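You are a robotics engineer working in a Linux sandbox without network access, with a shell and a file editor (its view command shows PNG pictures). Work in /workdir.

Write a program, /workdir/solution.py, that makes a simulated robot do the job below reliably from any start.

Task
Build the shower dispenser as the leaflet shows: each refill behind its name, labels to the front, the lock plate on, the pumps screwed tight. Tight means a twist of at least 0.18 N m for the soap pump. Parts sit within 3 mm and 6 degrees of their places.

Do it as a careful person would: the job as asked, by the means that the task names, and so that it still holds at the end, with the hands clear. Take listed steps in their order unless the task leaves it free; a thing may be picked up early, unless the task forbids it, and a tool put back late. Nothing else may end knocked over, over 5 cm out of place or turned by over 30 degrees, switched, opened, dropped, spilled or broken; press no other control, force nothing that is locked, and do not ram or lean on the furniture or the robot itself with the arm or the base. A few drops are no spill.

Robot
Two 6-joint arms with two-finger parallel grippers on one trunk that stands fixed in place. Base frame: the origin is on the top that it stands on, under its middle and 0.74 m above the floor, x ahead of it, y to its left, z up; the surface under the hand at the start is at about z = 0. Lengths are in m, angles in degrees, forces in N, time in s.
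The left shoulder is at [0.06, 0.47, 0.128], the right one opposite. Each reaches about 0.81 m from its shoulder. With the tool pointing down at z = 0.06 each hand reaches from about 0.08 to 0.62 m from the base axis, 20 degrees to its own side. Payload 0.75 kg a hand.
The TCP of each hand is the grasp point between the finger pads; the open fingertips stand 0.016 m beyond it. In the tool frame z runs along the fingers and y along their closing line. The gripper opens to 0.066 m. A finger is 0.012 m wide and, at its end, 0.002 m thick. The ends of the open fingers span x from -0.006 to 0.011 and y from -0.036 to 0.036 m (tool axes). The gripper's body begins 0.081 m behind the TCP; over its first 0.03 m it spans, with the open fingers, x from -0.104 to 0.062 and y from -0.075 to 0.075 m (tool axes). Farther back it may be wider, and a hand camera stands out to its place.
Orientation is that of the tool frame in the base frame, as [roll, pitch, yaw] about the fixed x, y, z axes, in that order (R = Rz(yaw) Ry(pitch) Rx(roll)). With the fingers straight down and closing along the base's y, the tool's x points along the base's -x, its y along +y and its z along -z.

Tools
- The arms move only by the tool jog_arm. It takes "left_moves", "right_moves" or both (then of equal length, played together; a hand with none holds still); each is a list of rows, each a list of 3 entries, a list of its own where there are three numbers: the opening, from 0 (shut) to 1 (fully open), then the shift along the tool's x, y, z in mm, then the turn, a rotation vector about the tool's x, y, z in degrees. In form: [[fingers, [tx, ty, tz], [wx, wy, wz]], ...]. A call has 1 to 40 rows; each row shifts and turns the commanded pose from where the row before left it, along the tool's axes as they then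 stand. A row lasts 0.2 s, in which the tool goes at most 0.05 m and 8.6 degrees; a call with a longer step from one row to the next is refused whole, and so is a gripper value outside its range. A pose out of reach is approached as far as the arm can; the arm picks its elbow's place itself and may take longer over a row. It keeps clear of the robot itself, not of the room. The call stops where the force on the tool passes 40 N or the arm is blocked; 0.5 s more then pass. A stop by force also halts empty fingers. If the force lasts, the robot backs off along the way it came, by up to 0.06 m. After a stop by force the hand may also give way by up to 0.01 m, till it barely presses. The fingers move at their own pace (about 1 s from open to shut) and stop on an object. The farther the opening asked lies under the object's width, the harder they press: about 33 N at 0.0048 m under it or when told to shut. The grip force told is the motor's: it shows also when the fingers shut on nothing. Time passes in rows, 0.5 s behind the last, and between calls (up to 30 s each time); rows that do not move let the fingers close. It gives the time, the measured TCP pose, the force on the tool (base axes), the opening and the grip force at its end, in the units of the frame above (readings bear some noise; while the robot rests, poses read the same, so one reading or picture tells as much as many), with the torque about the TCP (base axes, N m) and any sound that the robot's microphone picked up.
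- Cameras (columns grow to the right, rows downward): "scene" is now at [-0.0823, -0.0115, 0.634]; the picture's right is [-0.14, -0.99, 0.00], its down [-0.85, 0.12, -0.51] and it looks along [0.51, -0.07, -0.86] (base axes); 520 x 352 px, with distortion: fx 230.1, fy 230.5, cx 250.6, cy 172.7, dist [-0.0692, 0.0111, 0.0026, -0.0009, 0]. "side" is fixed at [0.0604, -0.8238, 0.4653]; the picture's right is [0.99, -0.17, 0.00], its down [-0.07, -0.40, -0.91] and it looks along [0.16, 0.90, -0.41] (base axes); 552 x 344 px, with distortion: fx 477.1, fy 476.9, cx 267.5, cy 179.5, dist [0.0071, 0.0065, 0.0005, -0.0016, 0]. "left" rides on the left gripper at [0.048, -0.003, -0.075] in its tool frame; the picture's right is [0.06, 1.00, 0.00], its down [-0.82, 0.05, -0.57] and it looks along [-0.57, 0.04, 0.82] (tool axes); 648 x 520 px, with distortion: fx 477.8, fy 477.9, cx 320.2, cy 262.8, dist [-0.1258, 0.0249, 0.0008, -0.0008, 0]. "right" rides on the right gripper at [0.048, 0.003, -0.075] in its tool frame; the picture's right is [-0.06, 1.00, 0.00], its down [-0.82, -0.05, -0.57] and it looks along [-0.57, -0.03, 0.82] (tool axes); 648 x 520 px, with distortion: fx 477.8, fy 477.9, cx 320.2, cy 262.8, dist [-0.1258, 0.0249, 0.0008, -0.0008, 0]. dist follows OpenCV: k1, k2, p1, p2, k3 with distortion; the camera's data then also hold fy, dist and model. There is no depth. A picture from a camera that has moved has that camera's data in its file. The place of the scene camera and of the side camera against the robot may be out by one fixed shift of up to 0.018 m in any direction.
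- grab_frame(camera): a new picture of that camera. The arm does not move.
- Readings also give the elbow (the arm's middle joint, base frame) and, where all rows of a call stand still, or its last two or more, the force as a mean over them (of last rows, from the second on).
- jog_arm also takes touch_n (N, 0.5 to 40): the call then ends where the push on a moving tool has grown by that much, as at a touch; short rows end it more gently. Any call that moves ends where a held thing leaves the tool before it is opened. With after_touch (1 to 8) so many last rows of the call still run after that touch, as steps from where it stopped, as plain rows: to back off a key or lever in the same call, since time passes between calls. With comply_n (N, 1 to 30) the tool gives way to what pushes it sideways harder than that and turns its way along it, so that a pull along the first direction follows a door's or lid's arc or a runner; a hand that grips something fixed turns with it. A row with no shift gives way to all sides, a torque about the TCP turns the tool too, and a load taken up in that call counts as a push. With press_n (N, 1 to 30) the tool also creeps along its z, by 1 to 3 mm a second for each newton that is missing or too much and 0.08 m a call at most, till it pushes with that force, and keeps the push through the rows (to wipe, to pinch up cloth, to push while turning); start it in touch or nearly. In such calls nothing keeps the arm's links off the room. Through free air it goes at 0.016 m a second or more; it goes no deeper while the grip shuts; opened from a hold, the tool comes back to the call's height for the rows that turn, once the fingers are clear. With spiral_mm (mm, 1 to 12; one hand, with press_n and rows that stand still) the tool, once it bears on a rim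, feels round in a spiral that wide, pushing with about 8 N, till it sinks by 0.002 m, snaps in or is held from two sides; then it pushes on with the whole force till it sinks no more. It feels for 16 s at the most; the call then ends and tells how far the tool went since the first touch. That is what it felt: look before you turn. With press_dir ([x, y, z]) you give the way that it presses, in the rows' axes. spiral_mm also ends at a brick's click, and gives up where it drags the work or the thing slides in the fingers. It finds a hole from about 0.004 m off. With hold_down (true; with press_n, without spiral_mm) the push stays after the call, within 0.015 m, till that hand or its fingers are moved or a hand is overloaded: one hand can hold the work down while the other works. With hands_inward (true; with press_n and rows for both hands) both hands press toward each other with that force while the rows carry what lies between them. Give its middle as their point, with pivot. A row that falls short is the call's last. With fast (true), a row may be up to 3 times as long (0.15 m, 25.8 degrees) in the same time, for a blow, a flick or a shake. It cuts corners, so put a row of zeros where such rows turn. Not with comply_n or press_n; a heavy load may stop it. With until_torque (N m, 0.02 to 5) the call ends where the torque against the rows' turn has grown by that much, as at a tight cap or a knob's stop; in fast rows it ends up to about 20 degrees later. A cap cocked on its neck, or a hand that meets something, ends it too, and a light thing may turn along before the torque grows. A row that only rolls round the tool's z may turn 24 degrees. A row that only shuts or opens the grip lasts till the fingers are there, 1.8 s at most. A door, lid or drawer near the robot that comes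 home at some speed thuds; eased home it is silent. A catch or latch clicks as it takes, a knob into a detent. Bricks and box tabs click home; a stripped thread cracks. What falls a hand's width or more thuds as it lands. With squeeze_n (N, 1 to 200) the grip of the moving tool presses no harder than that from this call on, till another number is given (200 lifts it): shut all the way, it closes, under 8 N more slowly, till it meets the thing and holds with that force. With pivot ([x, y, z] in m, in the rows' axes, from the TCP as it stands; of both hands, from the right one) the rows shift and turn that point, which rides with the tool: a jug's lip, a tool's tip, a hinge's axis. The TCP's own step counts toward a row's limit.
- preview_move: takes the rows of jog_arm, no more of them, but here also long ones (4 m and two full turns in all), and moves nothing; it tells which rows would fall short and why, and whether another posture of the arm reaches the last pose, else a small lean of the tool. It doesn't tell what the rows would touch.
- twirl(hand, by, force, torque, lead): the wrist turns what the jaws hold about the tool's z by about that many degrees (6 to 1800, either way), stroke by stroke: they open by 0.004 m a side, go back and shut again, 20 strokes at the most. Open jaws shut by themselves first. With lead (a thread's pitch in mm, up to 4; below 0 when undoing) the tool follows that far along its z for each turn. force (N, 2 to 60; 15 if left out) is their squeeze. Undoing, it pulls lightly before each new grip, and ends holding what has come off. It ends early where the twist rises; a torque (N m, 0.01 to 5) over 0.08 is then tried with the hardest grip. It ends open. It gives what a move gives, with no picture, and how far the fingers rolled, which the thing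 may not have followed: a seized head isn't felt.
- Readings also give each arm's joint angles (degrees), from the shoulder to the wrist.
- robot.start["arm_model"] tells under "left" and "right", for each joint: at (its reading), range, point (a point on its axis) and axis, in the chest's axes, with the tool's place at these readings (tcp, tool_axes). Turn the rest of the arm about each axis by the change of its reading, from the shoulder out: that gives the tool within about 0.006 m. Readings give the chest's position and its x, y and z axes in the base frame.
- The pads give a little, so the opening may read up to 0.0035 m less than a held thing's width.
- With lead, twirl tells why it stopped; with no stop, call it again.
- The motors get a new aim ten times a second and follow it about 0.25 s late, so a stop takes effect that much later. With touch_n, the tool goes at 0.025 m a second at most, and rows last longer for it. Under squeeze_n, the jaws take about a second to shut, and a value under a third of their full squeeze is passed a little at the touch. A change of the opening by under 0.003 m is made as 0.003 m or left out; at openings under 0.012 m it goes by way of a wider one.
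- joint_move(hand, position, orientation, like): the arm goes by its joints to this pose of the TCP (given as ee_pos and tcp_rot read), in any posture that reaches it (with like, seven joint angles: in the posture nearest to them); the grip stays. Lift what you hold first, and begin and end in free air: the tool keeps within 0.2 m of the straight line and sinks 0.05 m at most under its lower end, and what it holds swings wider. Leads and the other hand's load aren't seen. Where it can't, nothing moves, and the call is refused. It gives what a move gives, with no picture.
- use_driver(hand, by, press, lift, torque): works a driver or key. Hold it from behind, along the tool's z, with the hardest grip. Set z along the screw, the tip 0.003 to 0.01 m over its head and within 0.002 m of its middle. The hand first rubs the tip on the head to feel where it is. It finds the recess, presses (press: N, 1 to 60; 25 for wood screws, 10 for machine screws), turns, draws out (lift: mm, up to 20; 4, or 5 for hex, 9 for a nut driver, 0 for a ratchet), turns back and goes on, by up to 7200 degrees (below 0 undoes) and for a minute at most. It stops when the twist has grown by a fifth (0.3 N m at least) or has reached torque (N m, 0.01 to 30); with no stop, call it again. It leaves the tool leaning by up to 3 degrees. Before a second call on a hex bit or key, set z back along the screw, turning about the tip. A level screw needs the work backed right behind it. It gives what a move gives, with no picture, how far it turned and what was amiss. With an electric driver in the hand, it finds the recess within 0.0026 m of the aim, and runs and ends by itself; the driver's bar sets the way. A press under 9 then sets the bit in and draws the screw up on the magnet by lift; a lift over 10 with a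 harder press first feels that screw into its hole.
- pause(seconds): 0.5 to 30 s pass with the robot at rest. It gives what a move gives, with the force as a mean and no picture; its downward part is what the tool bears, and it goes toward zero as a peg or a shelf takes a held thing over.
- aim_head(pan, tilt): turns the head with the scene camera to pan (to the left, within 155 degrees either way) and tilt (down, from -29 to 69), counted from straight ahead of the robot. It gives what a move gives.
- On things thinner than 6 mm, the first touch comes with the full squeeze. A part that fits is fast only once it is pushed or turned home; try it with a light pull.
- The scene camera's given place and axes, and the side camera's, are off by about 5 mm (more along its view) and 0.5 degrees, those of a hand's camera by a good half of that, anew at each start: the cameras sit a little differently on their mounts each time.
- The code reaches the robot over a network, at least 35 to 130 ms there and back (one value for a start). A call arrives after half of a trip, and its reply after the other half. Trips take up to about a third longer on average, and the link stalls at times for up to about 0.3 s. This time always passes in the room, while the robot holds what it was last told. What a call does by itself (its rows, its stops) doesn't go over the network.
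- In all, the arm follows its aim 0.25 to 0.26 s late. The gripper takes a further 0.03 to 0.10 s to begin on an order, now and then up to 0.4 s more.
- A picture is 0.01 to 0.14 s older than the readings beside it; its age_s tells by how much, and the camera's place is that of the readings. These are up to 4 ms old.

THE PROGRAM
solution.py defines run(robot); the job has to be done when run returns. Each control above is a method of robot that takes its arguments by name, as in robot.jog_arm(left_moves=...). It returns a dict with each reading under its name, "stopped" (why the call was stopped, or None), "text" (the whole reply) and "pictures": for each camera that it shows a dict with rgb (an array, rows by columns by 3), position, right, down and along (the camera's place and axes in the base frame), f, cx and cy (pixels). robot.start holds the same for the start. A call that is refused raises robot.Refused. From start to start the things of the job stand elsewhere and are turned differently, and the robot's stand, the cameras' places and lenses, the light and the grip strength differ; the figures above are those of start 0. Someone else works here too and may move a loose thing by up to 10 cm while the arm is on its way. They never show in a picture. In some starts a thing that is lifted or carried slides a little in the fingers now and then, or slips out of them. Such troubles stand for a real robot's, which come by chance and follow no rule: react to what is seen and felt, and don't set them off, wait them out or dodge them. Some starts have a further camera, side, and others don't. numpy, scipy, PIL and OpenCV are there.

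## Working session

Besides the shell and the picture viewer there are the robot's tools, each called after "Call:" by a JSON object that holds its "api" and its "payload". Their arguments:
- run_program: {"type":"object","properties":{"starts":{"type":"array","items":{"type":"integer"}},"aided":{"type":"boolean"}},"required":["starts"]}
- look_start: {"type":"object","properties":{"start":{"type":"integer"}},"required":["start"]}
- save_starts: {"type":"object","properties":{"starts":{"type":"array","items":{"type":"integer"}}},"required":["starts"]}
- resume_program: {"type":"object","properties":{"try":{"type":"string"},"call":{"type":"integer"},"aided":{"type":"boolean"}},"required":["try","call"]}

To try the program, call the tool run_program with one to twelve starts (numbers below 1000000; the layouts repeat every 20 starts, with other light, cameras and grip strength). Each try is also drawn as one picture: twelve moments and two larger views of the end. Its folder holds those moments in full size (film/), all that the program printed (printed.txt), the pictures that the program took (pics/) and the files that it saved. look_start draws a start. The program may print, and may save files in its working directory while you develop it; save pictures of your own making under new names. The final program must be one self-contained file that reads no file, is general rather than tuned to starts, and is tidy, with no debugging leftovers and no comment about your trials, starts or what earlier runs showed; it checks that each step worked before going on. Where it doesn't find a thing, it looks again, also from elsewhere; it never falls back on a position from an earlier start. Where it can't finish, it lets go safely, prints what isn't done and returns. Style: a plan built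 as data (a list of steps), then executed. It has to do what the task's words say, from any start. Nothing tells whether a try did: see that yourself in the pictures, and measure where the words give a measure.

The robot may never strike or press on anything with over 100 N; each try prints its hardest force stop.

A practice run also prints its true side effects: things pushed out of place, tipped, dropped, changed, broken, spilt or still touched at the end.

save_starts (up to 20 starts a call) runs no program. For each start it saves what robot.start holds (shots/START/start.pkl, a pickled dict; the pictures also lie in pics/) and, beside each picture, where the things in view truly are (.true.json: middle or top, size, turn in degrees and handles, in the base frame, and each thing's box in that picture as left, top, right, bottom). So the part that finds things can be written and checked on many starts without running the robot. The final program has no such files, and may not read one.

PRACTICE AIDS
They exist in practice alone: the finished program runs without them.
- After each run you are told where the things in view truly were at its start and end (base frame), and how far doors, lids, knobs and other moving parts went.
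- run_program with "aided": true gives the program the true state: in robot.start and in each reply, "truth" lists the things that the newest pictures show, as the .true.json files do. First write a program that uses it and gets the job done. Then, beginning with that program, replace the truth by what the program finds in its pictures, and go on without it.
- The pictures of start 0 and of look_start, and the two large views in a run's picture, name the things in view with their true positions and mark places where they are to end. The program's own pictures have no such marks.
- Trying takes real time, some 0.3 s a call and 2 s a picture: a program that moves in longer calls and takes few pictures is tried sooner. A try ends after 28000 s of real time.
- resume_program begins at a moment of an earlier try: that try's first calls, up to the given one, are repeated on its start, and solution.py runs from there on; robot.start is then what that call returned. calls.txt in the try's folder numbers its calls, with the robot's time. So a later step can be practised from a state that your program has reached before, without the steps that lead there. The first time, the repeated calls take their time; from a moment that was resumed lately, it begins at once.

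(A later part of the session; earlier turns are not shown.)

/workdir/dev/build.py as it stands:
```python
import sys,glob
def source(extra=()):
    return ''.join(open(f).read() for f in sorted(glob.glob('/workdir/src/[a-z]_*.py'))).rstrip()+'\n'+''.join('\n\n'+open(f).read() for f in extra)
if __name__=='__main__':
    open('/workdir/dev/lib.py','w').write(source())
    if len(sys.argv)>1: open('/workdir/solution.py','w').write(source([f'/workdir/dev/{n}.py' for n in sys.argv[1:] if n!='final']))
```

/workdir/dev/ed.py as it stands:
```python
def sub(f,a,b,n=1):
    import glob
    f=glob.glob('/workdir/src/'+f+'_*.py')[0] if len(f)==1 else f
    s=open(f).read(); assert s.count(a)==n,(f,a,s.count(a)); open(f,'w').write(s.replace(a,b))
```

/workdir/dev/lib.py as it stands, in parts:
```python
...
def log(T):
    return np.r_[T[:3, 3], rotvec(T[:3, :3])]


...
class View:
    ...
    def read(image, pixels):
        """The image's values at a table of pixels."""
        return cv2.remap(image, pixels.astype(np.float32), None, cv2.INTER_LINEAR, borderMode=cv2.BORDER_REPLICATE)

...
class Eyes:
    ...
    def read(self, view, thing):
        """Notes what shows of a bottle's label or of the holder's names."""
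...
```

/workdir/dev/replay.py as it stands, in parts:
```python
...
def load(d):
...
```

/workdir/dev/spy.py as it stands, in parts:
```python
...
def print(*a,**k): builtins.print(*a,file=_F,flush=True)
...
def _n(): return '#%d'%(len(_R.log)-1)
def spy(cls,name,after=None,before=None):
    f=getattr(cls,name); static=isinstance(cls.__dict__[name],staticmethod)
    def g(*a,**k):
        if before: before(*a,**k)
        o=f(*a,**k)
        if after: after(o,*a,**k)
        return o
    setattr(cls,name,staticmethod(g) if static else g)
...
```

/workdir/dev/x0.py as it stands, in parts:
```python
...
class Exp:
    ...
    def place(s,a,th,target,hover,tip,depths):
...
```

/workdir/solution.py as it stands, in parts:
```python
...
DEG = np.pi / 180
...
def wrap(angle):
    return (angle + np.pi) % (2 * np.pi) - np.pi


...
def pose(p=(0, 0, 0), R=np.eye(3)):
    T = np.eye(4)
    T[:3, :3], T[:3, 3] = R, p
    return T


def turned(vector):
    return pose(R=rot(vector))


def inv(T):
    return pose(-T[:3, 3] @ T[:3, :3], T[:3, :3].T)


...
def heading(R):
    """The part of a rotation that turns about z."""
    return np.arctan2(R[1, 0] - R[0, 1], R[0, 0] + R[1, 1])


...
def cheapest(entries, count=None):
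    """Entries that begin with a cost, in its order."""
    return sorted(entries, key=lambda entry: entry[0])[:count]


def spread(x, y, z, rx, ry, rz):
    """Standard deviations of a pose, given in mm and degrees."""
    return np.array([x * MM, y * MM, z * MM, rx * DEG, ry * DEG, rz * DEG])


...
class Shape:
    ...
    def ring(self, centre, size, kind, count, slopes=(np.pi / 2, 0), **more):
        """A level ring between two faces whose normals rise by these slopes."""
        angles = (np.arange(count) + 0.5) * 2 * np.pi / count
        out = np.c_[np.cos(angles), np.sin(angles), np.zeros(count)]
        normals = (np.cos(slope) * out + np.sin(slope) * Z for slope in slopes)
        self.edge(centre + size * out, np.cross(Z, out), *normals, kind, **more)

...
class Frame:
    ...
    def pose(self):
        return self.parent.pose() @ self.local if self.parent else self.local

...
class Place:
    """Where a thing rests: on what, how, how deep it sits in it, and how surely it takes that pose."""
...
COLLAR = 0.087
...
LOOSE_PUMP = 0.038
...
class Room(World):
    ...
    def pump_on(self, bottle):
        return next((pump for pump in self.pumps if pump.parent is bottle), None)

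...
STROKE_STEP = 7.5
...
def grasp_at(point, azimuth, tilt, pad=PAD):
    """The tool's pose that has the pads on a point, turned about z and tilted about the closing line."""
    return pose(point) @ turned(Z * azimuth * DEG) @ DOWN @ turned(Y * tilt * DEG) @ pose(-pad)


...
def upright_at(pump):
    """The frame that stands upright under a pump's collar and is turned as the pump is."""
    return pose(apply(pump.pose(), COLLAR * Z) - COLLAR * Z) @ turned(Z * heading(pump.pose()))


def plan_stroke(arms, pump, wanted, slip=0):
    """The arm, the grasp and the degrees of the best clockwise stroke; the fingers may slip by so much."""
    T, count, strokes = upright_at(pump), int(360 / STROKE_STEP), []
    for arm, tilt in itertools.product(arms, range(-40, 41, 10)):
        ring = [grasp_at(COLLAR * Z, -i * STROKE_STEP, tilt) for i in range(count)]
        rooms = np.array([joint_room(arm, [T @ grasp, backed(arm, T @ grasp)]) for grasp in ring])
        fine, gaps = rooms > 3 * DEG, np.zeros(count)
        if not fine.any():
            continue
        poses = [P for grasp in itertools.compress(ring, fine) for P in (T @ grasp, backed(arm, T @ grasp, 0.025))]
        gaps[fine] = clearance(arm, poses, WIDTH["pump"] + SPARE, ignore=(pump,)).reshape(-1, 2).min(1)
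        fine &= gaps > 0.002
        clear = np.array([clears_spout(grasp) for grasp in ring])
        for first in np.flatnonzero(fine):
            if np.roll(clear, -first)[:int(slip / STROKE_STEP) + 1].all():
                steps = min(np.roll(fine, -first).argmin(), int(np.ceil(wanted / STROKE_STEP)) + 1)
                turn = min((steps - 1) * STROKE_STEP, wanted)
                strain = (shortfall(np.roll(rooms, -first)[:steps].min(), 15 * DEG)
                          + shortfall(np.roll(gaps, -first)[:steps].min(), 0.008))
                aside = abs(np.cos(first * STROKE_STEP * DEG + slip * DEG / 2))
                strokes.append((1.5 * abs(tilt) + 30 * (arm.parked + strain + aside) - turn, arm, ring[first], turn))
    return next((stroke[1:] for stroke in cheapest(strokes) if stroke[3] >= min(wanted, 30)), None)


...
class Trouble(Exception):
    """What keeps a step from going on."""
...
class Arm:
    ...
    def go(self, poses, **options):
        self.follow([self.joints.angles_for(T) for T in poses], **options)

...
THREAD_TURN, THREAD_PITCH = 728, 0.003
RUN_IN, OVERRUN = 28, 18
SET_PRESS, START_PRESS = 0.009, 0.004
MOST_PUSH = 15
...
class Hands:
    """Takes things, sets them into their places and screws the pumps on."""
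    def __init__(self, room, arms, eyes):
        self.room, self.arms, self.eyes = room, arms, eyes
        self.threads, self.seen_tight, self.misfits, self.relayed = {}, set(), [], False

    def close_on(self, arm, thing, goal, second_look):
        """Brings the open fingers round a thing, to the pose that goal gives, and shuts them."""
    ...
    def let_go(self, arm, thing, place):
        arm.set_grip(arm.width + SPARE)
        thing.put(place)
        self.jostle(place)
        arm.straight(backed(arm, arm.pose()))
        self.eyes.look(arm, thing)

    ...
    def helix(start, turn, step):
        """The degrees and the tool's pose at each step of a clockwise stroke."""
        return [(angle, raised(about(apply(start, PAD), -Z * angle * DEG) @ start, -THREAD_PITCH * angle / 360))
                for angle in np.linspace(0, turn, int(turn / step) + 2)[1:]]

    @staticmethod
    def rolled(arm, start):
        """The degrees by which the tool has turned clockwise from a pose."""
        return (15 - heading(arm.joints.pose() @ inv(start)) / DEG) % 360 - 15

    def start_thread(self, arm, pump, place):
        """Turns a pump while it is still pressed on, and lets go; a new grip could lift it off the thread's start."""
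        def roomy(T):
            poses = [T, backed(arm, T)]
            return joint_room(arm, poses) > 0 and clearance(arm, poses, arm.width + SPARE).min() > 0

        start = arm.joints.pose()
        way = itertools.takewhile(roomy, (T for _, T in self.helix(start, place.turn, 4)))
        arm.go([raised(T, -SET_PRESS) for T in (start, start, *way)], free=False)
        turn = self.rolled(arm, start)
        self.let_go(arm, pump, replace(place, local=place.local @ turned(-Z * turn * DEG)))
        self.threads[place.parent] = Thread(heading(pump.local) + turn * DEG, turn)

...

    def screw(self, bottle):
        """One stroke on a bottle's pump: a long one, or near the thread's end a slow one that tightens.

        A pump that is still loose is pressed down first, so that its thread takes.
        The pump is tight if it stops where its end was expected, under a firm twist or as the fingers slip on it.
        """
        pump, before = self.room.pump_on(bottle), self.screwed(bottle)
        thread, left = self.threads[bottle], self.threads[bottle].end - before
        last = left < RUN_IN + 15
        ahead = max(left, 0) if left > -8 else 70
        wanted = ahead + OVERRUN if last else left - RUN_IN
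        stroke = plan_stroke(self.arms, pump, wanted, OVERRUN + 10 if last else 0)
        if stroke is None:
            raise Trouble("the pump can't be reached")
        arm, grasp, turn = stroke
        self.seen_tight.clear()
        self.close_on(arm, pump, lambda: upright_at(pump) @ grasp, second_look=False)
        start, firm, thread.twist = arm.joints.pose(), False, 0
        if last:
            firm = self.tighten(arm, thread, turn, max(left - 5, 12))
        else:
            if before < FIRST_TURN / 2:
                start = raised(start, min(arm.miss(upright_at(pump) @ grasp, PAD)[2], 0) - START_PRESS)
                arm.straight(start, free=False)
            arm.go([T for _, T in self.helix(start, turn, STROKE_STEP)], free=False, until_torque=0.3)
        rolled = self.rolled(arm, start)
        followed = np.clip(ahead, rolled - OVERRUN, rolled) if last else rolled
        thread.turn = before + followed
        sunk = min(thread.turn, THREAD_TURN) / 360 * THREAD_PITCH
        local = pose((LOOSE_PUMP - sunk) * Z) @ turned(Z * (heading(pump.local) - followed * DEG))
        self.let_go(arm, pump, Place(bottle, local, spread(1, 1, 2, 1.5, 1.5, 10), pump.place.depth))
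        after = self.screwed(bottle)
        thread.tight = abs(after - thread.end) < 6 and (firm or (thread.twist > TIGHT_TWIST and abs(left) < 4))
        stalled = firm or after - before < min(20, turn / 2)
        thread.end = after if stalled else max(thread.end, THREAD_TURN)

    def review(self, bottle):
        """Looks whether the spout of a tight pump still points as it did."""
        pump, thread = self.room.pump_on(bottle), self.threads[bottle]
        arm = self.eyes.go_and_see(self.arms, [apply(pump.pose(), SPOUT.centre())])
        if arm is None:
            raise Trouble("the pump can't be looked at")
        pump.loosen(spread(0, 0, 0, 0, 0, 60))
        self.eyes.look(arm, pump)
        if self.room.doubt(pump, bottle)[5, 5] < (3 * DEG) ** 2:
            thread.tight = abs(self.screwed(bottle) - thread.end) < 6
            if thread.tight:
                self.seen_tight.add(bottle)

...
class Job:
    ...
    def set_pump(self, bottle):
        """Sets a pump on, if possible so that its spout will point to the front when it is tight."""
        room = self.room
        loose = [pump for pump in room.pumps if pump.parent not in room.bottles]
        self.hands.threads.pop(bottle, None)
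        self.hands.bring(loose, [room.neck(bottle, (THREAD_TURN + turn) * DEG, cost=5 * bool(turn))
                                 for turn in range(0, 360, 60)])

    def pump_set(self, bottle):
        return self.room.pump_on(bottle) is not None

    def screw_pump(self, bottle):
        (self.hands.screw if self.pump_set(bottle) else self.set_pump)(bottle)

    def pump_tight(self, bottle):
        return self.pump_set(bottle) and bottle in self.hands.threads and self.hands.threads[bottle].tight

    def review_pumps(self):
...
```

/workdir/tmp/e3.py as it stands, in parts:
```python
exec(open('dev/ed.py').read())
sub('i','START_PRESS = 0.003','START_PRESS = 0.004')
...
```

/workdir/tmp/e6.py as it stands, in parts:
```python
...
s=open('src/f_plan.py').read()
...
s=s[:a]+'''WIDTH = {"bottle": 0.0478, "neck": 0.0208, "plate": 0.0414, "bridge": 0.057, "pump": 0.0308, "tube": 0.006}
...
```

```bash
cd /workdir; export OMP_NUM_THREADS=1; for r in 027_start16 028_start158 031_start178 033_start218; do echo == $r; grep -B1 "REVIEW" runs/$r/spy.txt | grep -v '^--' | cut -c1-70 | tail -12 | paste - - ; grep "tight True" runs/$r/spy.txt | cut -c1-170; done
cat > tmp/l14.py <<'E'
exec(open('/workdir/dev/replay.py').read())
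# changes of a seated pump's yaw while no hand is near it
for d in sorted(glob.glob('/workdir/runs/0[23]*_start*')):
    if not os.path.exists(d+'/log.pkl'): continue
    L=pickle.load(open(d+'/log.pkl','rb'))
    if 'truth' not in L[0][2]: continue
    prev=[]; hy=None; ee={}
    for i,(n,k,o) in enumerate([x[:3] for x in L]):
        old=dict(ee)
        for s in('left','right'):
            if s+'_ee_pos' in o: ee[s]=np.array(o[s+'_ee_pos'])
        T=o.get('truth',[])
        h=[t for t in T if 'holder' in t['name']]
        if h: hy=h[0]['yaw']
        for t in T:
            if t['name']=='soap pump' and 0.1<t['centre'][2]<0.1045 and t['tilt']<3:
                c=np.array(t['centre']); m=[p for p in prev if np.linalg.norm(p[0]-c)<0.02]
                near=any(np.linalg.norm(e-c-(0,0,.045))<0.04 for e in list(ee.values())+list(old.values()))
                if m:
                    dy=((t['yaw']-hy)-m[0][1]+180)%360-180
                    if abs(dy)>=2 and not near and not m[0][2]: print(d[-13:],i,n,'dyaw',dy,'rel',(t['yaw']-hy+180)%360-180)
                    prev=[p for p in prev if p is not m[0]]
                prev.append((c,t['yaw']-hy,near))
E
python tmp/l14.py | cut -c1-100 | head -60
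```

```text
== 027_start16
#518   see holde 0.31 pump  0.66 lock  0.88 *pump 0.77{-3.9 -0.3 1.3 -	#518   REVIEW sham 0.2 sd 0.7 True
#520   see holde 0.50 *pump 0.79{-4.1 -0.7 1.3 -0.2 t0/0} lock  0.89 p	#520   REVIEW body -10.8 sd 0.7 False
#549   see holde 0.49 *pump 0.75{-3.4 0.4 1.3 4.5 t0/0} pump 0.81 pump	#549   REVIEW sham -5.0 sd 0.6 True
#551   see *pump 0.91{-3.7 -1.2 1.5 0.1 t0/0} lock  0.81 pump 0.76 hol	#551   REVIEW body 0.3 sd 0.7 True
#553   see pump 0.90 *pump 0.84{-3.7 -0.9 1.2 0.1 t0/0} lock  0.81 hol	#553   REVIEW cond -0.4 sd 0.5 True
#318   stroke ['left'] now 728 guess 728 z 32.4 tight True [0.15, 0.13, 0.14, 0.15, 0.13, 0.14, 0.12, 0.13, 0.12, 0.14, 0.28, 0.41, 0.51]
#414   stroke ['right'] now 727 guess 728 z 33.0 tight True [0.1, 0.11, 0.07, 0.08, 0.08, 0.1, 0.13, 0.11, 0.11, 0.12, 0.34, 0.4]
#505   stroke ['right'] now 729 guess 728 z 33.2 tight True [0.11, 0.09, 0.11, 0.09, 0.13, 0.06, 0.11, 0.08, 0.1, 0.15, 0.27, 0.36, 0.56]
#546   stroke ['right'] now 725 guess 728 z 32.3 tight True [0.12, 0.07, 0.22, 0.22, 0.33, 0.36, 0.4, 0.35, 0.3, 0.2, 0.26, 0.25]
== 028_start158
#525   see *pump 0.85{4.0 -0.2 1.1 -0.8 t0/0} holde 0.80 lock  0.79 pu	#525   REVIEW sham -0.7 sd 0.6 True
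#527   see pump 0.82 *pump 0.91{2.9 0.6 0.4 -0.2 t0/0} holde 0.69 pump	#527   REVIEW body -0.9 sd 0.6 True
#529   see *pump 0.82{3.0 0.1 0.9 1.9 t0/0} pump 0.81 pump 0.93 holde 	#529   REVIEW cond -3.1 sd 0.6 True
#314   stroke ['left'] now 728 guess 728 z 33.2 tight True [0.13, 0.09, 0.14, 0.1, 0.14, 0.15, 0.1, 0.08, 0.08, 0.11, 0.22, 0.44]
#421   stroke ['right'] now 728 guess 728 z 32.7 tight True [0.11, 0.12, 0.14, 0.11, 0.08, 0.12, 0.14, 0.1, 0.12, 0.19, 0.34, 0.5]
#520   stroke ['right'] now 729 guess 728 z 32.4 tight True [0.13, 0.12, 0.13, 0.11, 0.09, 0.12, 0.12, 0.09, 0.11, 0.19, 0.32, 0.49]
== 031_start178
#548   see *pump 0.87{4.4 0.1 1.5 -0.2 t0/0} holde 0.72 lock  0.84 pum	#548   REVIEW sham 19.1 sd 0.6 False
#579   see *pump 0.77{3.2 -1.0 1.6 0.2 t0/0} holde 0.36 lock  0.87 pum	#579   REVIEW sham 0.0 sd 0.5 True
#581   see *pump 0.84{2.9 -1.0 0.5 0.5 t0/0} pump 0.73 lock  0.86 pump	#581   REVIEW body -1.1 sd 0.7 True
#583   see holde 0.78 *pump 0.80{3.5 -1.7 1.2 2.0 t0/0} lock  0.92 pum	#583   REVIEW cond -2.1 sd 0.6 True
#330   stroke ['left'] now 728 guess 728 z 33.2 tight True [0.08, 0.14, 0.14, 0.15, 0.18, 0.17, 0.35, 0.39, 0.51]
#448   stroke ['right'] now 745 guess 742 z 33.8 tight True [0.48, 0.57, 0.66, 0.59, 0.56, 0.55]
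#543   stroke ['right'] now 728 guess 728 z 32.6 tight True [0.12, 0.13, 0.11, 0.12, 0.16, 0.12, 0.16, 0.13, 0.17, 0.2, 0.33, 0.47]
#576   stroke ['left'] now 747 guess 748 z 33.0 tight True [0.35, 0.47, 0.59, 0.59, 0.53, 0.51]
== 033_start218
#507   see *pump 0.84{6.9 -1.3 1.2 -0.4 t0/0} holde 0.84 lock  0.84 pu	#507   REVIEW sham -0.6 sd 0.6 True
#509   see pump 0.84 *pump 0.90{5.3 -0.4 0.4 -0.3 t0/0} holde 0.69 loc	#509   REVIEW body -1.1 sd 0.6 True
#511   see *pump 0.83{5.5 -1.0 1.1 2.1 t0/0} pump 0.80 pump 0.92 holde	#511   REVIEW cond -3.0 sd 0.7 True
#302   stroke ['left'] now 728 guess 728 z 32.9 tight True [0.08, 0.07, 0.1, 0.12, 0.1, 0.12, 0.1, 0.1, 0.13, 0.14, 0.23, 0.48]
#409   stroke ['right'] now 727 guess 728 z 31.9 tight True [0.13, 0.13, 0.12, 0.12, 0.12, 0.11, 0.09, 0.13, 0.12, 0.21, 0.4, 0.51]
#502   stroke ['right'] now 729 guess 728 z 32.4 tight True [0.13, 0.13, 0.12, 0.15, 0.15, 0.15, 0.14, 0.12, 0.16, 0.19, 0.31, 0.49]
ns/024_start4 578 jog_arm dyaw 39.0 rel 39.0
ns/024_start8 635 jog_arm dyaw 34.0 rel 35.0
/030_start163 559 jog_arm dyaw -16.0 rel -16.0
/030_start164 596 jog_arm dyaw -18.0 rel -19.0
/031_start178 537 jog_arm dyaw -20.0 rel -20.0
/032_start203 518 jog_arm dyaw 34.0 rel 35.0
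/032_start205 497 jog_arm dyaw 35.0 rel 35.0
/035_start257 519 jog_arm dyaw 37.0 rel 37.0
/037_start317 438 jog_arm dyaw -18.0 rel -19.0
/038_start335 446 jog_arm dyaw -18.0 rel -18.0
/038_start338 464 jog_arm dyaw -17.0 rel -17.0
```

```bash
cd /workdir; cat src/h_eyes.py
```

```text
# ---------------------------------------------------------------- looking

HEAD_AIMS = ((0, 62), (30, 60), (-30, 60))
OVERVIEWS = ((0.28, 0.25), (0.14, 0.14), (0.36, 0.06), (0.36, -0.06), (0.14, -0.14), (0.28, -0.3))
PLAIN, SURE, MATCHED, MISSING = 0.75, 0.62, 0.47, 0.35
IN_GRIP = {"bottle": spread(2, 0.4, 2, 0.4, 2.5, 0.35), "plate": spread(2, 0.4, 2, 2.5, 2.5, 1),
           "pump": spread(2, 0.5, 2, 2.5, 2.5, 2.5)}


def play_of(thing):
    """How far a thing may have shifted unseen."""
    if thing.held():
        return 3 * IN_GRIP[thing.kind]
    if thing.kind == "pump":
        return spread(3, 3, 4, 4, 4, 30)
    if thing.world.pinned(thing):
        return spread(0.7, 0.7, 0.3, 0.3, 0.3, 1.5)
    if thing.parent:
        return spread(0.7, 0.7, 4, 1.5, 1.5, 1.5)
    return spread(5, 5, 0, 0, 0, 4) if thing.kind in ("holder", "stand") else spread(5, 5, 3, 3, 3, 5)


class Eyes:
    """Finds the things, keeps their poses true and reads their labels."""

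    def __init__(self, robot, room, arms):
        self.robot, self.room, self.arms = robot, room, arms
        self.head = Frame(room, None, np.eye(4), PLAY)
        self.rng = np.random.default_rng(0)
        self.signs = {0: {}, np.pi: {}}
        self.begin_anew()

    def refit(self, view, thing, fit):
        """A clearly better fit, if the thing, what it stands in or the camera may have shifted; else the old one."""
        before = self.room.covariance.copy()
        thing.loosen(play_of(thing))
        if thing.parent and not thing.held():
            thing.root().loosen(play_of(thing.root()))
        (view.camera.parent or view.camera).loosen(4 * PLAY)
        wide = self.room.fit(view, thing, guesses=thing.slides() if thing.held() else ())
        least = max(fit["score"] + (0.04 if thing.held() else 0.1), MATCHED)
        if wide and wide["score"] > least and wide["count"] > 0.8 * fit["count"]:
            return wide
        self.room.covariance = before
        return fit

    def fit_in_turn(self, view, things, doubted):
        fits = {}
        for thing in things:
            fit = self.room.fit(view, thing)
            astray = fit and not thing.parent and fit["score"] < MATCHED and view.share(thing.shape, fit) > 0.6
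            if astray or (fit and thing in doubted):
                fit = self.refit(view, thing, fit)
            if fit:
                fits[thing] = fit
                if fit["score"] > MATCHED:
                    self.room.learn(thing, view.camera, fit)
        return fits

    def track(self, view, doubted=()):
        """Corrects the poses by a picture, and gives the score of each thing that should show in it.

        While the camera's place is vague, a thing may be taken for its neighbour; so each is tried first.
        """
        room = self.room
        sizes = {thing: len(view.outline(thing.shape, room.relation(thing, view.camera)[0],
                                         room.screens(view, thing))["points"])
                 for thing in room.parts if thing.place and thing is not room.leaflet}
        things = sorted((thing for thing in sizes if sizes[thing] >= 30), key=sizes.get, reverse=True)
        vague = things and np.trace(room.doubt(things[0], view.camera)[:3, :3]) > 0.015 ** 2
        before, outcomes = room.state(), []
        for first in range(len(things) if vague else 1):
            room.restore(before)
            fits = self.fit_in_turn(view, things[first:] + things[:first], doubted)
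            outcomes.append((sum((MATCHED - fit["score"]) * fit["count"] for fit in fits.values()), fits, room.state()))
        _, fits, after = cheapest(outcomes)[0]
        room.restore(after)
        return {thing: fit["score"] for thing, fit in fits.items()}

    def read(self, view, thing):
        """Notes what shows of a bottle's label or of the holder's names."""
        T, others = self.room.relation(thing, view.camera)[0], self.room.screens(view, thing)
        if thing.kind == "holder":
            for turn, x in itertools.product(self.signs, POCKETS):
                light = view.patch(T @ pose(x * MM * X) @ turned(Z * turn), SIGN, others)
                if light is not None:
                    self.signs[turn][x] = refill_of_hue(hue_of(light))
        if thing.kind == "bottle" and np.linalg.norm(T[:3, 3]) < 0.38:
            for face in range(4):
                light = view.patch(T @ turned(Z * face * np.pi / 2), LABEL, others)
                if light is not None:
                    white = refill_of_hue(hue_of(light)) == "conditioner"
                    ink = ink_in(light) if thing.name == "conditioner" else float(white)
                    self.room.ink[thing].setdefault(face, []).append(ink)

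    def hand_view(self, arm):
        self.room.redraw_holder()
        view = arm.view()
        view.cover_fingers(arm.opening)
        view.cover_balls(arm.other.balls())
        return view

    def scene_view(self, aim=HEAD_AIMS[0]):
        self.room.redraw_holder()
        if aim != self.aim:
            self.robot.aim_head(pan=aim[0], tilt=aim[1])
        picture = self.robot.grab_frame(camera="scene")["pictures"]["scene"]
        if aim != self.aim:
            self.head.seat(None, picture_pose(picture), spread(11, 11, 12, 0.5, 0.5, 0.5))
        view = View(picture, self.head)
        for arm in self.arms:
            view.cover_balls(arm.balls())
        if aim != self.aim:
            self.track(view)
        self.aim = aim
        return view

    def see_fingers(self, arm):
        """Finds where a hand's camera sits from the look of the open fingers."""
        fit = arm.view().fit(finger_shape(arm.opening), self.room.relation(arm.tool, arm.camera)[0],
                             self.room.doubt(arm.tool, arm.camera))
        if fit and fit["score"] > MATCHED:
            self.room.learn(arm.tool, arm.camera, fit)
            self.mounted.add(arm)

    def look(self, arm, *subjects):
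        """Looks with a hand's camera, and makes sure that the subjects and loose bottles are where they should be."""
        view = self.hand_view(arm)
        scores = self.track(view, subjects)
        for thing in scores:
            if scores[thing] > MATCHED:
                self.read(view, thing)
        for thing in (*subjects, *(bottle for bottle in self.room.bottles if not bottle.parent)):
            if thing in scores and max(scores[other] for other in scores if other.rides_on(thing)) < MISSING:
                if thing.held():
                    arm.doubts += 1
                    thing.loosen(8 * IN_GRIP[thing.kind])
                elif self.room.pinned(thing):
                    thing.root().loosen(play_of(thing.root()))
                else:
                    thing.lose()
                raise Trouble(f"the {thing.name} is not where it was")
        return scores

    def glance(self):
        """Makes sure by the head's camera that nothing on the table has been moved."""
        view, room, moved = self.scene_view(), self.room, []
        for thing in room.parts:
            if thing.place and thing.parent is None:
                fit = room.fit(view, thing, spread(3, 3, 1, 0.5, 0.5, 1))
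                if fit and fit["score"] < SURE and view.share(thing.shape, fit) > 0.5:
                    merit, _, best = self.detect(view, thing)
                    better = merit > MATCHED and best["score"] > fit["score"] + 0.15
                    if better and apart(view.camera.pose() @ best["pose"], thing.pose())[0] < 0.01:
                        thing.loosen(play_of(thing))
                    elif better or fit["score"] < MISSING:
                        thing.lose()
                        moved.append(f"the {thing.name} has been moved")
        if moved:
            raise Trouble(", ".join(moved))

    def go_and_see(self, arms, points, facing=None, **options):
        """Takes a hand to a vantage from which all the points show."""
        things = [(thing.shape, inv(thing.pose())) for thing in self.room.things()] if len(points) > 1 else []
        choices = [choice for arm in arms if not arm.load()
                   for choice in vantages(arm, np.mean(points, 0), facing, self.rng, **options)]
        for _, arm, T in cheapest(choices):
            eye = apply(T, arm.camera.local[:3, 3])
            if (not any(shape.hides(apply(back, points), apply(back, eye)).any() for shape, back in things)
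                    and clearance(arm, [T], FULL_OPENING)[0] > 0.03 and arm.way_to(T)):
                arm.open_wide()
                arm.travel(T)
                return arm
        return None

    def inspect(self, arm, thing):
        """Looks at a thing from close by."""
        if not self.go_and_see([arm], [thing.middle()]):
            raise Trouble(f"the {thing.name} can't be looked at")
        if self.look(arm, thing).get(thing, 0) > MATCHED:
            self.close_looks[arm].append(thing)

    def inspect_field(self, thing, T, field):
        """Looks at a field that faces -y in the frame T of a thing; False if there is no vantage."""
        T = thing.pose() @ T
        corners = [(x * field["half"][0], -field["out"] - 3, field["height"] + z * field["half"][1])
                   for x, z in itertools.product((-1.4, 0, 1.4), (-1.2, 1.2))]
        arm = self.go_and_see(self.arms, apply(T, MM * np.array(corners)), -T[:3, 1])
        if arm:
            self.look(arm, thing)
        return arm is not None

    def peek(self, arm, base):
        """Looks at the holder or the stand from a little aside, past the thing in the hand."""
        view, room = self.hand_view(arm), self.room

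        def edges_seen(shift):
            T = pose(-shift) @ base.pose()
            return len(view.outline(base.shape, inv(view.camera.pose()) @ T, room.screens(view, base, T))["points"])

        shifts = self.rng.uniform((-0.08, -0.08, 0), (0.08, 0.08, 0.05), (40, 3))
        for shift in sorted(shifts, key=edges_seen, reverse=True):
            way = sweep(arm.side, arm.pose(), pose(shift) @ arm.pose())
            if joint_room(arm, way[-1:]) > 4 * DEG and clearance(arm, way, arm.opening, arm.carried()).min() > 0.011:
                arm.travel(way[-1])
                self.look(arm, base)
                return

    def match(self, view, thing, place):
        """The merit of a place for a thing, the place and the fit there."""
        T = place.pose()
        shape = thing.shape if place.parent is self.room.holder else SOUGHT.get(thing.name, thing.shape)
        doubt = level_doubt(T, np.hypot(place.sigma, spread(5, 5, 6, 1.5, 1.5, 4)))
        fit = view.fit(shape, inv(view.camera.pose()) @ T, doubt, self.room.screens(view, thing, T))
        if not fit or (thing.kind == "bottle" and refill_of_hue(hue_of(view.inside(fit["edges"]))) != thing.name):
            return 0, place, fit
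        return fit["score"] * min(view.share(shape, fit) / 0.7, 1) ** 0.5, place, fit

    def detect(self, view, thing, closely=False):
        """The best match for a thing at rest anywhere in the picture; closely, also askew on other things."""
        room, shape = self.room, SOUGHT.get(thing.name, thing.shape)
        others = [other for other in room.things() if other.kind != "wall" and not other.rides_on(thing)]
        seated = [self.match(view, thing, place) for place in room.sockets(thing)]
        matches = [(0, None, None)] + seated
        for attitudes, step, sigma in RESTS[thing.kind]:
            if closely or max(match[0] for match in matches) < SURE:
                poses = view.without(others).scan(shape, attitudes, step)
                poses = (T for T in poses if thing is room.leaflet or room.gap(thing, T) > -0.012)
                for T in itertools.islice(poses, 12):
                    if thing.kind in ("holder", "stand") and dot(T[:3, 0], thing.pose()[:3, 0]) < 0:
                        T = T @ turned(Z * np.pi)
                    matches.append(self.match(view, thing, Place(None, T, sigma)))
        if closely and max(match[0] for match in matches) < PLAIN:
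            tiles = thing.middle()[:2] + TILE * np.array(list(itertools.product((-0.5, 0.5), repeat=2)))
            poses = view.scan(shape, tumbled(thing, self.rng), 0.007, tiles, Ground(others))
            askew = [self.match(view, thing, Place(None, T, ASKEW, 0.05)) for T in itertools.islice(poses, 40)]
            matches += [(merit - 0.05, place, fit) for merit, place, fit in askew
                        if fit and room.gap(thing, view.camera.pose() @ fit["pose"]) > -0.025]
        best = max(matches, key=lambda match: match[0])
        alike = [match for match in seated if match[0] > MISSING and coaxial(match[2]["pose"], best[2]["pose"])]
        return best[0], *max(alike or [best], key=lambda match: match[0])[1:]

    def find(self, view, thing, least, closely=False):
        merit, place, fit = self.detect(view, thing, closely)
        if merit > least:
            thing.put(place)
            if place.parent is None:
                thing.loosen(spread(30, 30, 0, 0, 0, 15))
            self.room.learn(thing, view.camera, fit)
            thing.loosen(place.sigma / 2)
            self.room.note_found(thing)
            self.read(view, thing)
        return merit > least

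    def overview(self, arms, point):
        arm = self.go_and_see(arms, [point], distances=(0.28, 0.36))
        if arm:
            view = self.hand_view(arm)
            self.track(view)
            return view
        return None

    def search_round(self, thing):
        """Looks closely round the place where a stray thing was seen last, or seems to be."""
        place, T = thing.place, thing.pose()
        for least in (SURE, SURE, MATCHED + 0.05, MATCHED + 0.05):
            thing.lose()
            view = self.overview(self.arms, np.r_[thing.middle()[:2], 0.05])
            if view and self.find(view, thing, least, closely=True):
                return
        if place:
            thing.put(Place(None, T, ASKEW, place.depth))

    def search(self, views, least):
        """Looks through one view after another till nothing is lost."""
        for view in filter(None, views):
            absent = set()
            for thing in self.lost():
                if thing.name not in absent and not self.find(view, thing, least):
                    absent.add(thing.name)
            if not self.lost():
                return

    def lost(self):
        return [thing for thing in self.room.parts if not thing.place and thing not in self.unfound]

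    def locate(self):
        """Finds whatever isn't located: with the head, then with the hands' cameras."""
        if not self.lost():
            return
        for arm in self.arms:
            arm.park()
        self.search(map(self.scene_view, HEAD_AIMS), SURE)
        for thing in self.room.parts:
            if thing.strayed:
                self.search_round(thing)
            thing.strayed = False
        if self.lost():
            self.search((self.overview([self.arms[y < 0]], (x, y, 0.03)) for x, y in OVERVIEWS), MATCHED + 0.05)
        self.unfound.update(self.lost())

    def begin_anew(self):
        """Forgets what it has made out of the cameras and the arms, and where things stand on the table."""
        for frame in self.room.frames:
            frame.reset()
        self.aim, self.unfound, self.mounted = None, set(), set()
        self.close_looks = {arm: [] for arm in self.arms}
```

```bash
cd /workdir; export OMP_NUM_THREADS=1; cp -r src tmp/src038; cat > tmp/e8.py <<'E'
exec(open('dev/ed.py').read())
sub('f','''    """The arm, the grasp and the degrees of the best clockwise stroke; the fingers may slip by so much."""
    T, count, strokes = upright_at(pump), int(360 / STROKE_STEP), []
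''','''    """The arm, the grasp and the clockwise degrees of the best stroke; the fingers may slip by so much."""
    T, count, strokes = upright_at(pump), int(360 / STROKE_STEP), []
    sense, wanted = np.sign(wanted), abs(wanted)
''')
sub('f','grasp_at(COLLAR * Z, -i * STROKE_STEP, tilt) for i','grasp_at(COLLAR * Z, -sense * i * STROKE_STEP, tilt) for i')
sub('f','''                strokes.append((1.5 * abs(tilt) + 30 * (arm.parked + strain + aside) - turn, arm, ring[first], turn))
    return next((stroke[1:] for stroke in cheapest(strokes) if stroke[3] >= min(wanted, 30)), None)
''','''                cost = 1.5 * abs(tilt) + 30 * (arm.parked + strain + aside) - turn
                strokes.append((cost, arm, ring[first], sense * turn))
    return next((stroke[1:] for stroke in cheapest(strokes) if abs(stroke[3]) >= min(wanted, 30)), None)
''')
sub('i','RUN_IN, OVERRUN = 28, 18\n','RUN_IN, OVERRUN, RUN_OUT = 28, 18, 45\n')
sub('i','''        self.threads, self.seen_tight, self.misfits, self.relayed = {}, set(), [], False
''','''        self.threads, self.seen_tight, self.unscrewed = {}, set(), []
        self.misfits, self.relayed = [], False
''')
sub('i','''int(turn / step) + 2)[1:]]''','''int(abs(turn) / step) + 2)[1:]]''')
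sub('i','''    def rolled(arm, start):
        """The degrees by which the tool has turned clockwise from a pose."""
        return (15 - heading(arm.joints.pose() @ inv(start)) / DEG) % 360 - 15
''','''    def rolled(arm, start, turn):
        """The degrees by which the tool has turned clockwise from a pose, in a stroke meant to be that long."""
        return turn / 2 - wrap(heading(arm.joints.pose() @ inv(start)) + turn / 2 * DEG) / DEG
''')
sub('i','turn = self.rolled(arm, start)\n','turn = self.rolled(arm, start, place.turn)\n')
sub('i','''    def screw(self, bottle):
''','''    def begin_stroke(self, pump, wanted, slip=0):
        """Grips a pump's collar; gives the arm, the grasp and the degrees that it can turn."""
        stroke = plan_stroke(self.arms, pump, wanted, slip)
        if stroke is None:
            raise Trouble("the pump can't be reached")
        arm, grasp, _ = stroke
        self.seen_tight.clear()
        self.close_on(arm, pump, lambda: upright_at(pump) @ grasp, second_look=False)
        return stroke

    def end_stroke(self, arm, bottle, followed):
        """Lets go of a pump that should have followed by so many degrees; gives how far it is seen to be screwed."""
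        pump, thread = self.room.pump_on(bottle), self.threads[bottle]
        thread.turn = self.screwed(bottle) + followed
        sunk = np.clip(thread.turn, 0, THREAD_TURN) / 360 * THREAD_PITCH
        local = pose((LOOSE_PUMP - sunk) * Z) @ turned(Z * (heading(pump.local) - followed * DEG))
        self.let_go(arm, pump, Place(bottle, local, spread(1, 1, 2, 1.5, 1.5, 10), pump.place.depth))
        return self.screwed(bottle)

    def screw(self, bottle):
''')
sub('i','''        stroke = plan_stroke(self.arms, pump, wanted, OVERRUN + 10 if last else 0)
        if stroke is None:
            raise Trouble("the pump can't be reached")
        arm, grasp, turn = stroke
        self.seen_tight.clear()
        self.close_on(arm, pump, lambda: upright_at(pump) @ grasp, second_look=False)
        start, firm,''','''        arm, grasp, turn = self.begin_stroke(pump, wanted, OVERRUN + 10 if last else 0)
        start, firm,''')
sub('i','''        rolled = self.rolled(arm, start)
        followed = np.clip(ahead, rolled - OVERRUN, rolled) if last else rolled
        thread.turn = before + followed
        sunk = min(thread.turn, THREAD_TURN) / 360 * THREAD_PITCH
        local = pose((LOOSE_PUMP - sunk) * Z) @ turned(Z * (heading(pump.local) - followed * DEG))
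        self.let_go(arm, pump, Place(bottle, local, spread(1, 1, 2, 1.5, 1.5, 10), pump.place.depth))
        after = self.screwed(bottle)
''','''        rolled = self.rolled(arm, start, turn)
        after = self.end_stroke(arm, bottle, np.clip(ahead, rolled - OVERRUN, rolled) if last else rolled)
''')
sub('i','''    def review(self, bottle):
''','''    def overshot(self, bottle):
        """Whether a pump's spout has gone past its heading, and the pump may still be set on anew."""
        return self.screwed(bottle) > THREAD_TURN + 6 and self.unscrewed.count(bottle) < 2

    def unscrew(self, bottle):
        """Undoes a bottle's pump till it stands loose; a short first stroke shows whether it follows."""
        pump, screwed = self.room.pump_on(bottle), self.screwed(bottle)
        self.unscrewed.append(bottle)
        self.threads[bottle].tight = False
        while screwed > -RUN_OUT / 2:
            wanted, slip = (-RUN_IN, RUN_IN) if screwed > THREAD_TURN else (-screwed - RUN_OUT, 0)
            arm, _, turn = self.begin_stroke(pump, wanted, slip)
            start = arm.joints.pose()
            arm.go([T for _, T in self.helix(start, turn, STROKE_STEP)], free=False)
            before, screwed = screwed, self.end_stroke(arm, bottle, self.rolled(arm, start, turn))
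            if screwed > before + turn / 4:
                raise Trouble("the pump can't be undone")

    def review(self, bottle):
''')
sub('j','''        loose = [pump for pump in room.pumps if pump.parent not in room.bottles]
''','''        own = [pump for pump in room.pumps if pump.parent is bottle]
        loose = own or [pump for pump in room.pumps if pump.parent not in room.bottles]
''')
sub('j','''        (self.hands.screw if self.pump_set(bottle) else self.set_pump)(bottle)
''','''        if self.pump_set(bottle):
            if not self.hands.overshot(bottle):
                return self.hands.screw(bottle)
            self.hands.unscrew(bottle)
        self.set_pump(bottle)
''')
sub('j','''        return self.pump_set(bottle) and bottle in self.hands.threads and self.hands.threads[bottle].tight
''','''        thread = self.hands.threads.get(bottle)
        return self.pump_set(bottle) and thread is not None and thread.tight and not self.hands.overshot(bottle)
''')
E
python tmp/e8.py; cat dev/ed.py; grep -n "def wrap" -A3 src/*.py
cat >> dev/spy.py <<'E'
spy(Hands,'unscrew',lambda o,s,b:print(_n(),'  UNSCREWED %.0f'%s.screwed(b)),lambda s,b:print(_n(),'  UNSCREW from %.0f'%s.screwed(b)))
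spy(Hands,'end_stroke',lambda o,s,a,b,f:f<0 and print(_n(),'  undo stroke %.0f -> %.0f guess %.0f'%(f,o,s.threads[b].turn)))
E
cat > dev/force.py <<'E'
_ov=Hands.overshot
Hands.overshot=lambda s,b: _ov(s,b) or (b not in s.unscrewed and b in s.threads and s.threads[b].tight)
E
python dev/build.py dbg spy force; python - <<'E'
import ast;ast.parse(open('/workdir/solution.py').read())
E
```

```text
def sub(f,a,b,n=1):
    import glob
    f=glob.glob('/workdir/src/'+f+'_*.py')[0] if len(f)==1 else f
    s=open(f).read(); assert s.count(a)==n,(f,a,s.count(a)); open(f,'w').write(s.replace(a,b))
src/a_base.py:31:def wrap(angle):
src/a_base.py-32-    return (angle + np.pi) % (2 * np.pi) - np.pi
src/a_base.py-33-
src/a_base.py-34-
```

```bash
cd /workdir; export OMP_NUM_THREADS=1; cat > tmp/e9.py <<'E'
exec(open('dev/ed.py').read())
sub('i','''        while screwed > -RUN_OUT / 2:
            wanted, slip = (-RUN_IN, RUN_IN) if screwed > THREAD_TURN else (-screwed - RUN_OUT, 0)
''','''        wanted, slip = -RUN_IN, RUN_IN
        while screwed > -RUN_OUT / 2:
''')
sub('i','''                raise Trouble("the pump can't be undone")
''','''                raise Trouble("the pump can't be undone")
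            wanted, slip = -screwed - RUN_OUT, 0
''')
E
python tmp/e9.py; python dev/build.py dbg spy force; cp solution.py dev/old/039.py
```

```text
(no output)
```

Call:
{"api": "run_program", "payload": {"starts": [360,361,362,363], "aided": true}}

```text
start 360: the program ran to its end; ended at 1726 s after 992 calls; force stops 0; side effects: none; picture: runs/039_start360/film.png
truly, at the start (base frame, m): dispenser holder middle [0.342, -0.083, 0.07], turned 81.0 degrees; shampoo refill middle [0.343, 0.152, 0.06], turned 67.0 degrees; conditioner refill middle [0.23, 0.263, 0.06], turned 62.0 degrees; body wash refill middle [0.16, 0.169, 0.06], turned -78.0 degrees; lock plate middle [0.171, -0.106, 0.019], turned -107.0 degrees; soap pump middle [0.144, -0.335, 0.07], turned -9.0 degrees; soap pump middle [0.207, -0.346, 0.07], turned -9.0 degrees; soap pump middle [0.273, -0.356, 0.07], turned -9.0 degrees; leaflet middle [0.539, -0.061, 0.133], turned -87.0 degrees; pump stand middle [0.21, -0.338, 0.037], turned -99.0 degrees; plate rest middle [0.171, -0.106, 0.008], turned -107.0 degrees
truly, at the end (base frame, m): dispenser holder middle [0.342, -0.082, 0.07], turned 81.0 degrees; shampoo refill middle [0.33, -0.161, 0.074], turned 79.0 degrees; conditioner refill middle [0.342, -0.083, 0.074], turned 80.0 degrees; body wash refill middle [0.355, -0.004, 0.074], turned 80.0 degrees; lock plate middle [0.342, -0.083, 0.117], turned -99.0 degrees; soap pump middle [0.336, -0.163, 0.104], turned 78.0 degrees; soap pump middle [0.349, -0.084, 0.104], turned 80.0 degrees; soap pump middle [0.362, -0.005, 0.104], turned 82.0 degrees; pump stand middle [0.209, -0.34, 0.037], turned -99.0 degrees; plate rest middle [0.171, -0.106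, 0.008], turned -107.0 degrees; leaflet middle [0.539, -0.061, 0.133], turned -87.0 degrees
The dispenser is built. END calls 993 cpu 228

start 361: the program ran to its end; ended at 1862 s after 1117 calls; force stops 0; side effects: none; picture: runs/039_start361/film.png
truly, at the start (base frame, m): dispenser holder middle [0.397, -0.069, 0.07], turned 105.0 degrees; shampoo refill middle [0.389, 0.162, 0.06], turned -103.0 degrees; conditioner refill middle [0.324, 0.255, 0.06], turned -127.0 degrees; body wash refill middle [0.208, 0.122, 0.06], turned -76.0 degrees; lock plate middle [0.24, -0.097, 0.019], turned -82.0 degrees; soap pump middle [0.172, -0.327, 0.07], turned -11.0 degrees; soap pump middle [0.235, -0.339, 0.07], turned -11.0 degrees; soap pump middle [0.3, -0.351, 0.07], turned -11.0 degrees; pump stand middle [0.237, -0.331, 0.037], turned -101.0 degrees; plate rest middle [0.24, -0.097, 0.008], turned -82.0 degrees; leaflet middle [0.638, 0.036, 0.133], turned -95.0 degrees
truly, at the end (base frame, m): dispenser holder middle [0.397, -0.069, 0.07], turned 105.0 degrees; shampoo refill middle [0.418, -0.146, 0.074], turned 103.0 degrees; conditioner refill middle [0.397, -0.069, 0.074], turned 103.0 degrees; body wash refill middle [0.376, 0.008, 0.074], turned 103.0 degrees; lock plate middle [0.397, -0.069, 0.117], turned -75.0 degrees; soap pump middle [0.424, -0.145, 0.104], turned 105.0 degrees; soap pump middle [0.403, -0.067, 0.104], turned 104.0 degrees; soap pump middle [0.383, 0.01, 0.104], turned 103.0 degrees; pump stand middle [0.235, -0.334, 0.037], turned -101.0 degrees; plate rest middle [0.24, -0.097, 0.008], turned -82.0 degrees
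The dispenser is built. END calls 1118 cpu 245

start 362: the program ran to its end; ended at 2581 s after 1198 calls; force stops 0; side effects: none; picture: runs/039_start362/film.png
truly, at the start (base frame, m): dispenser holder middle [0.294, -0.037, 0.07], turned -69.0 degrees; shampoo refill middle [0.355, 0.219, 0.06], turned -98.0 degrees; conditioner refill middle [0.247, 0.323, 0.06], turned 10.0 degrees; body wash refill middle [0.218, 0.175, 0.06], turned 180.0 degrees; lock plate middle [0.132, -0.034, 0.019], turned -96.0 degrees; soap pump middle [0.16, -0.262, 0.07], turned -11.0 degrees; soap pump middle [0.223, -0.275, 0.07], turned -12.0 degrees; soap pump middle [0.288, -0.288, 0.07], turned -12.0 degrees; pump stand middle [0.226, -0.267, 0.037], turned -102.0 degrees; leaflet middle [0.532, 0.057, 0.133], turned -89.0 degrees; plate rest middle [0.132, -0.034, 0.008], turned -96.0 degrees
truly, at the end (base frame, m): dispenser holder middle [0.294, -0.037, 0.07], turned -69.0 degrees; shampoo refill middle [0.265, 0.037, 0.074], turned -70.0 degrees; conditioner refill middle [0.294, -0.037, 0.074], turned -71.0 degrees; body wash refill middle [0.323, -0.112, 0.074], turned -71.0 degrees; lock plate middle [0.294, -0.037, 0.117], turned -69.0 degrees; soap pump middle [0.317, -0.114, 0.104], turned -70.0 degrees; soap pump middle [0.288, -0.039, 0.104], turned -72.0 degrees; soap pump middle [0.259, 0.035, 0.104], turned -70.0 degrees; pump stand middle [0.224, -0.268, 0.037], turned -101.0 degrees; leaflet middle [0.538, 0.058, 0.133], turned -90.0 degrees
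The dispenser is built. END calls 1199 cpu 1021

start 363: the program ran to its end; ended at 1632 s after 959 calls; force stops 0; side effects: none; picture: runs/039_start363/film.png
truly, at the start (base frame, m): dispenser holder middle [0.385, -0.108, 0.07], turned -85.0 degrees; shampoo refill middle [0.338, 0.151, 0.06], turned 82.0 degrees; conditioner refill middle [0.24, 0.338, 0.06], turned 25.0 degrees; body wash refill middle [0.249, 0.128, 0.06], turned -58.0 degrees; lock plate middle [0.198, -0.072, 0.019], turned -62.0 degrees; soap pump middle [0.191, -0.347, 0.07], turned 7.0 degrees; soap pump middle [0.255, -0.34, 0.07], turned 7.0 degrees; soap pump middle [0.32, -0.332, 0.07], turned 7.0 degrees; pump stand middle [0.255, -0.331, 0.037], turned -83.0 degrees; plate rest middle [0.198, -0.072, 0.008], turned -62.0 degrees; leaflet middle [0.573, -0.097, 0.133], turned -84.0 degrees
truly, at the end (base frame, m): dispenser holder middle [0.385, -0.108, 0.07], turned -85.0 degrees; shampoo refill middle [0.379, -0.028, 0.074], turned -87.0 degrees; conditioner refill middle [0.385, -0.108, 0.074], turned -87.0 degrees; body wash refill middle [0.392, -0.188, 0.074], turned -87.0 degrees; lock plate middle [0.386, -0.108, 0.117], turned -85.0 degrees; soap pump middle [0.385, -0.188, 0.104], turned -86.0 degrees; soap pump middle [0.379, -0.108, 0.104], turned -87.0 degrees; soap pump middle [0.372, -0.029, 0.104], turned -82.0 degrees; pump stand middle [0.253, -0.333, 0.037], turned -83.0 degrees; leaflet middle [0.573, -0.097, 0.133], turned -84.0 degrees; plate rest middle [0.198, -0.072, 0.008], turned -62.0 degrees
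The dispenser is built. END calls 960 cpu 242
```

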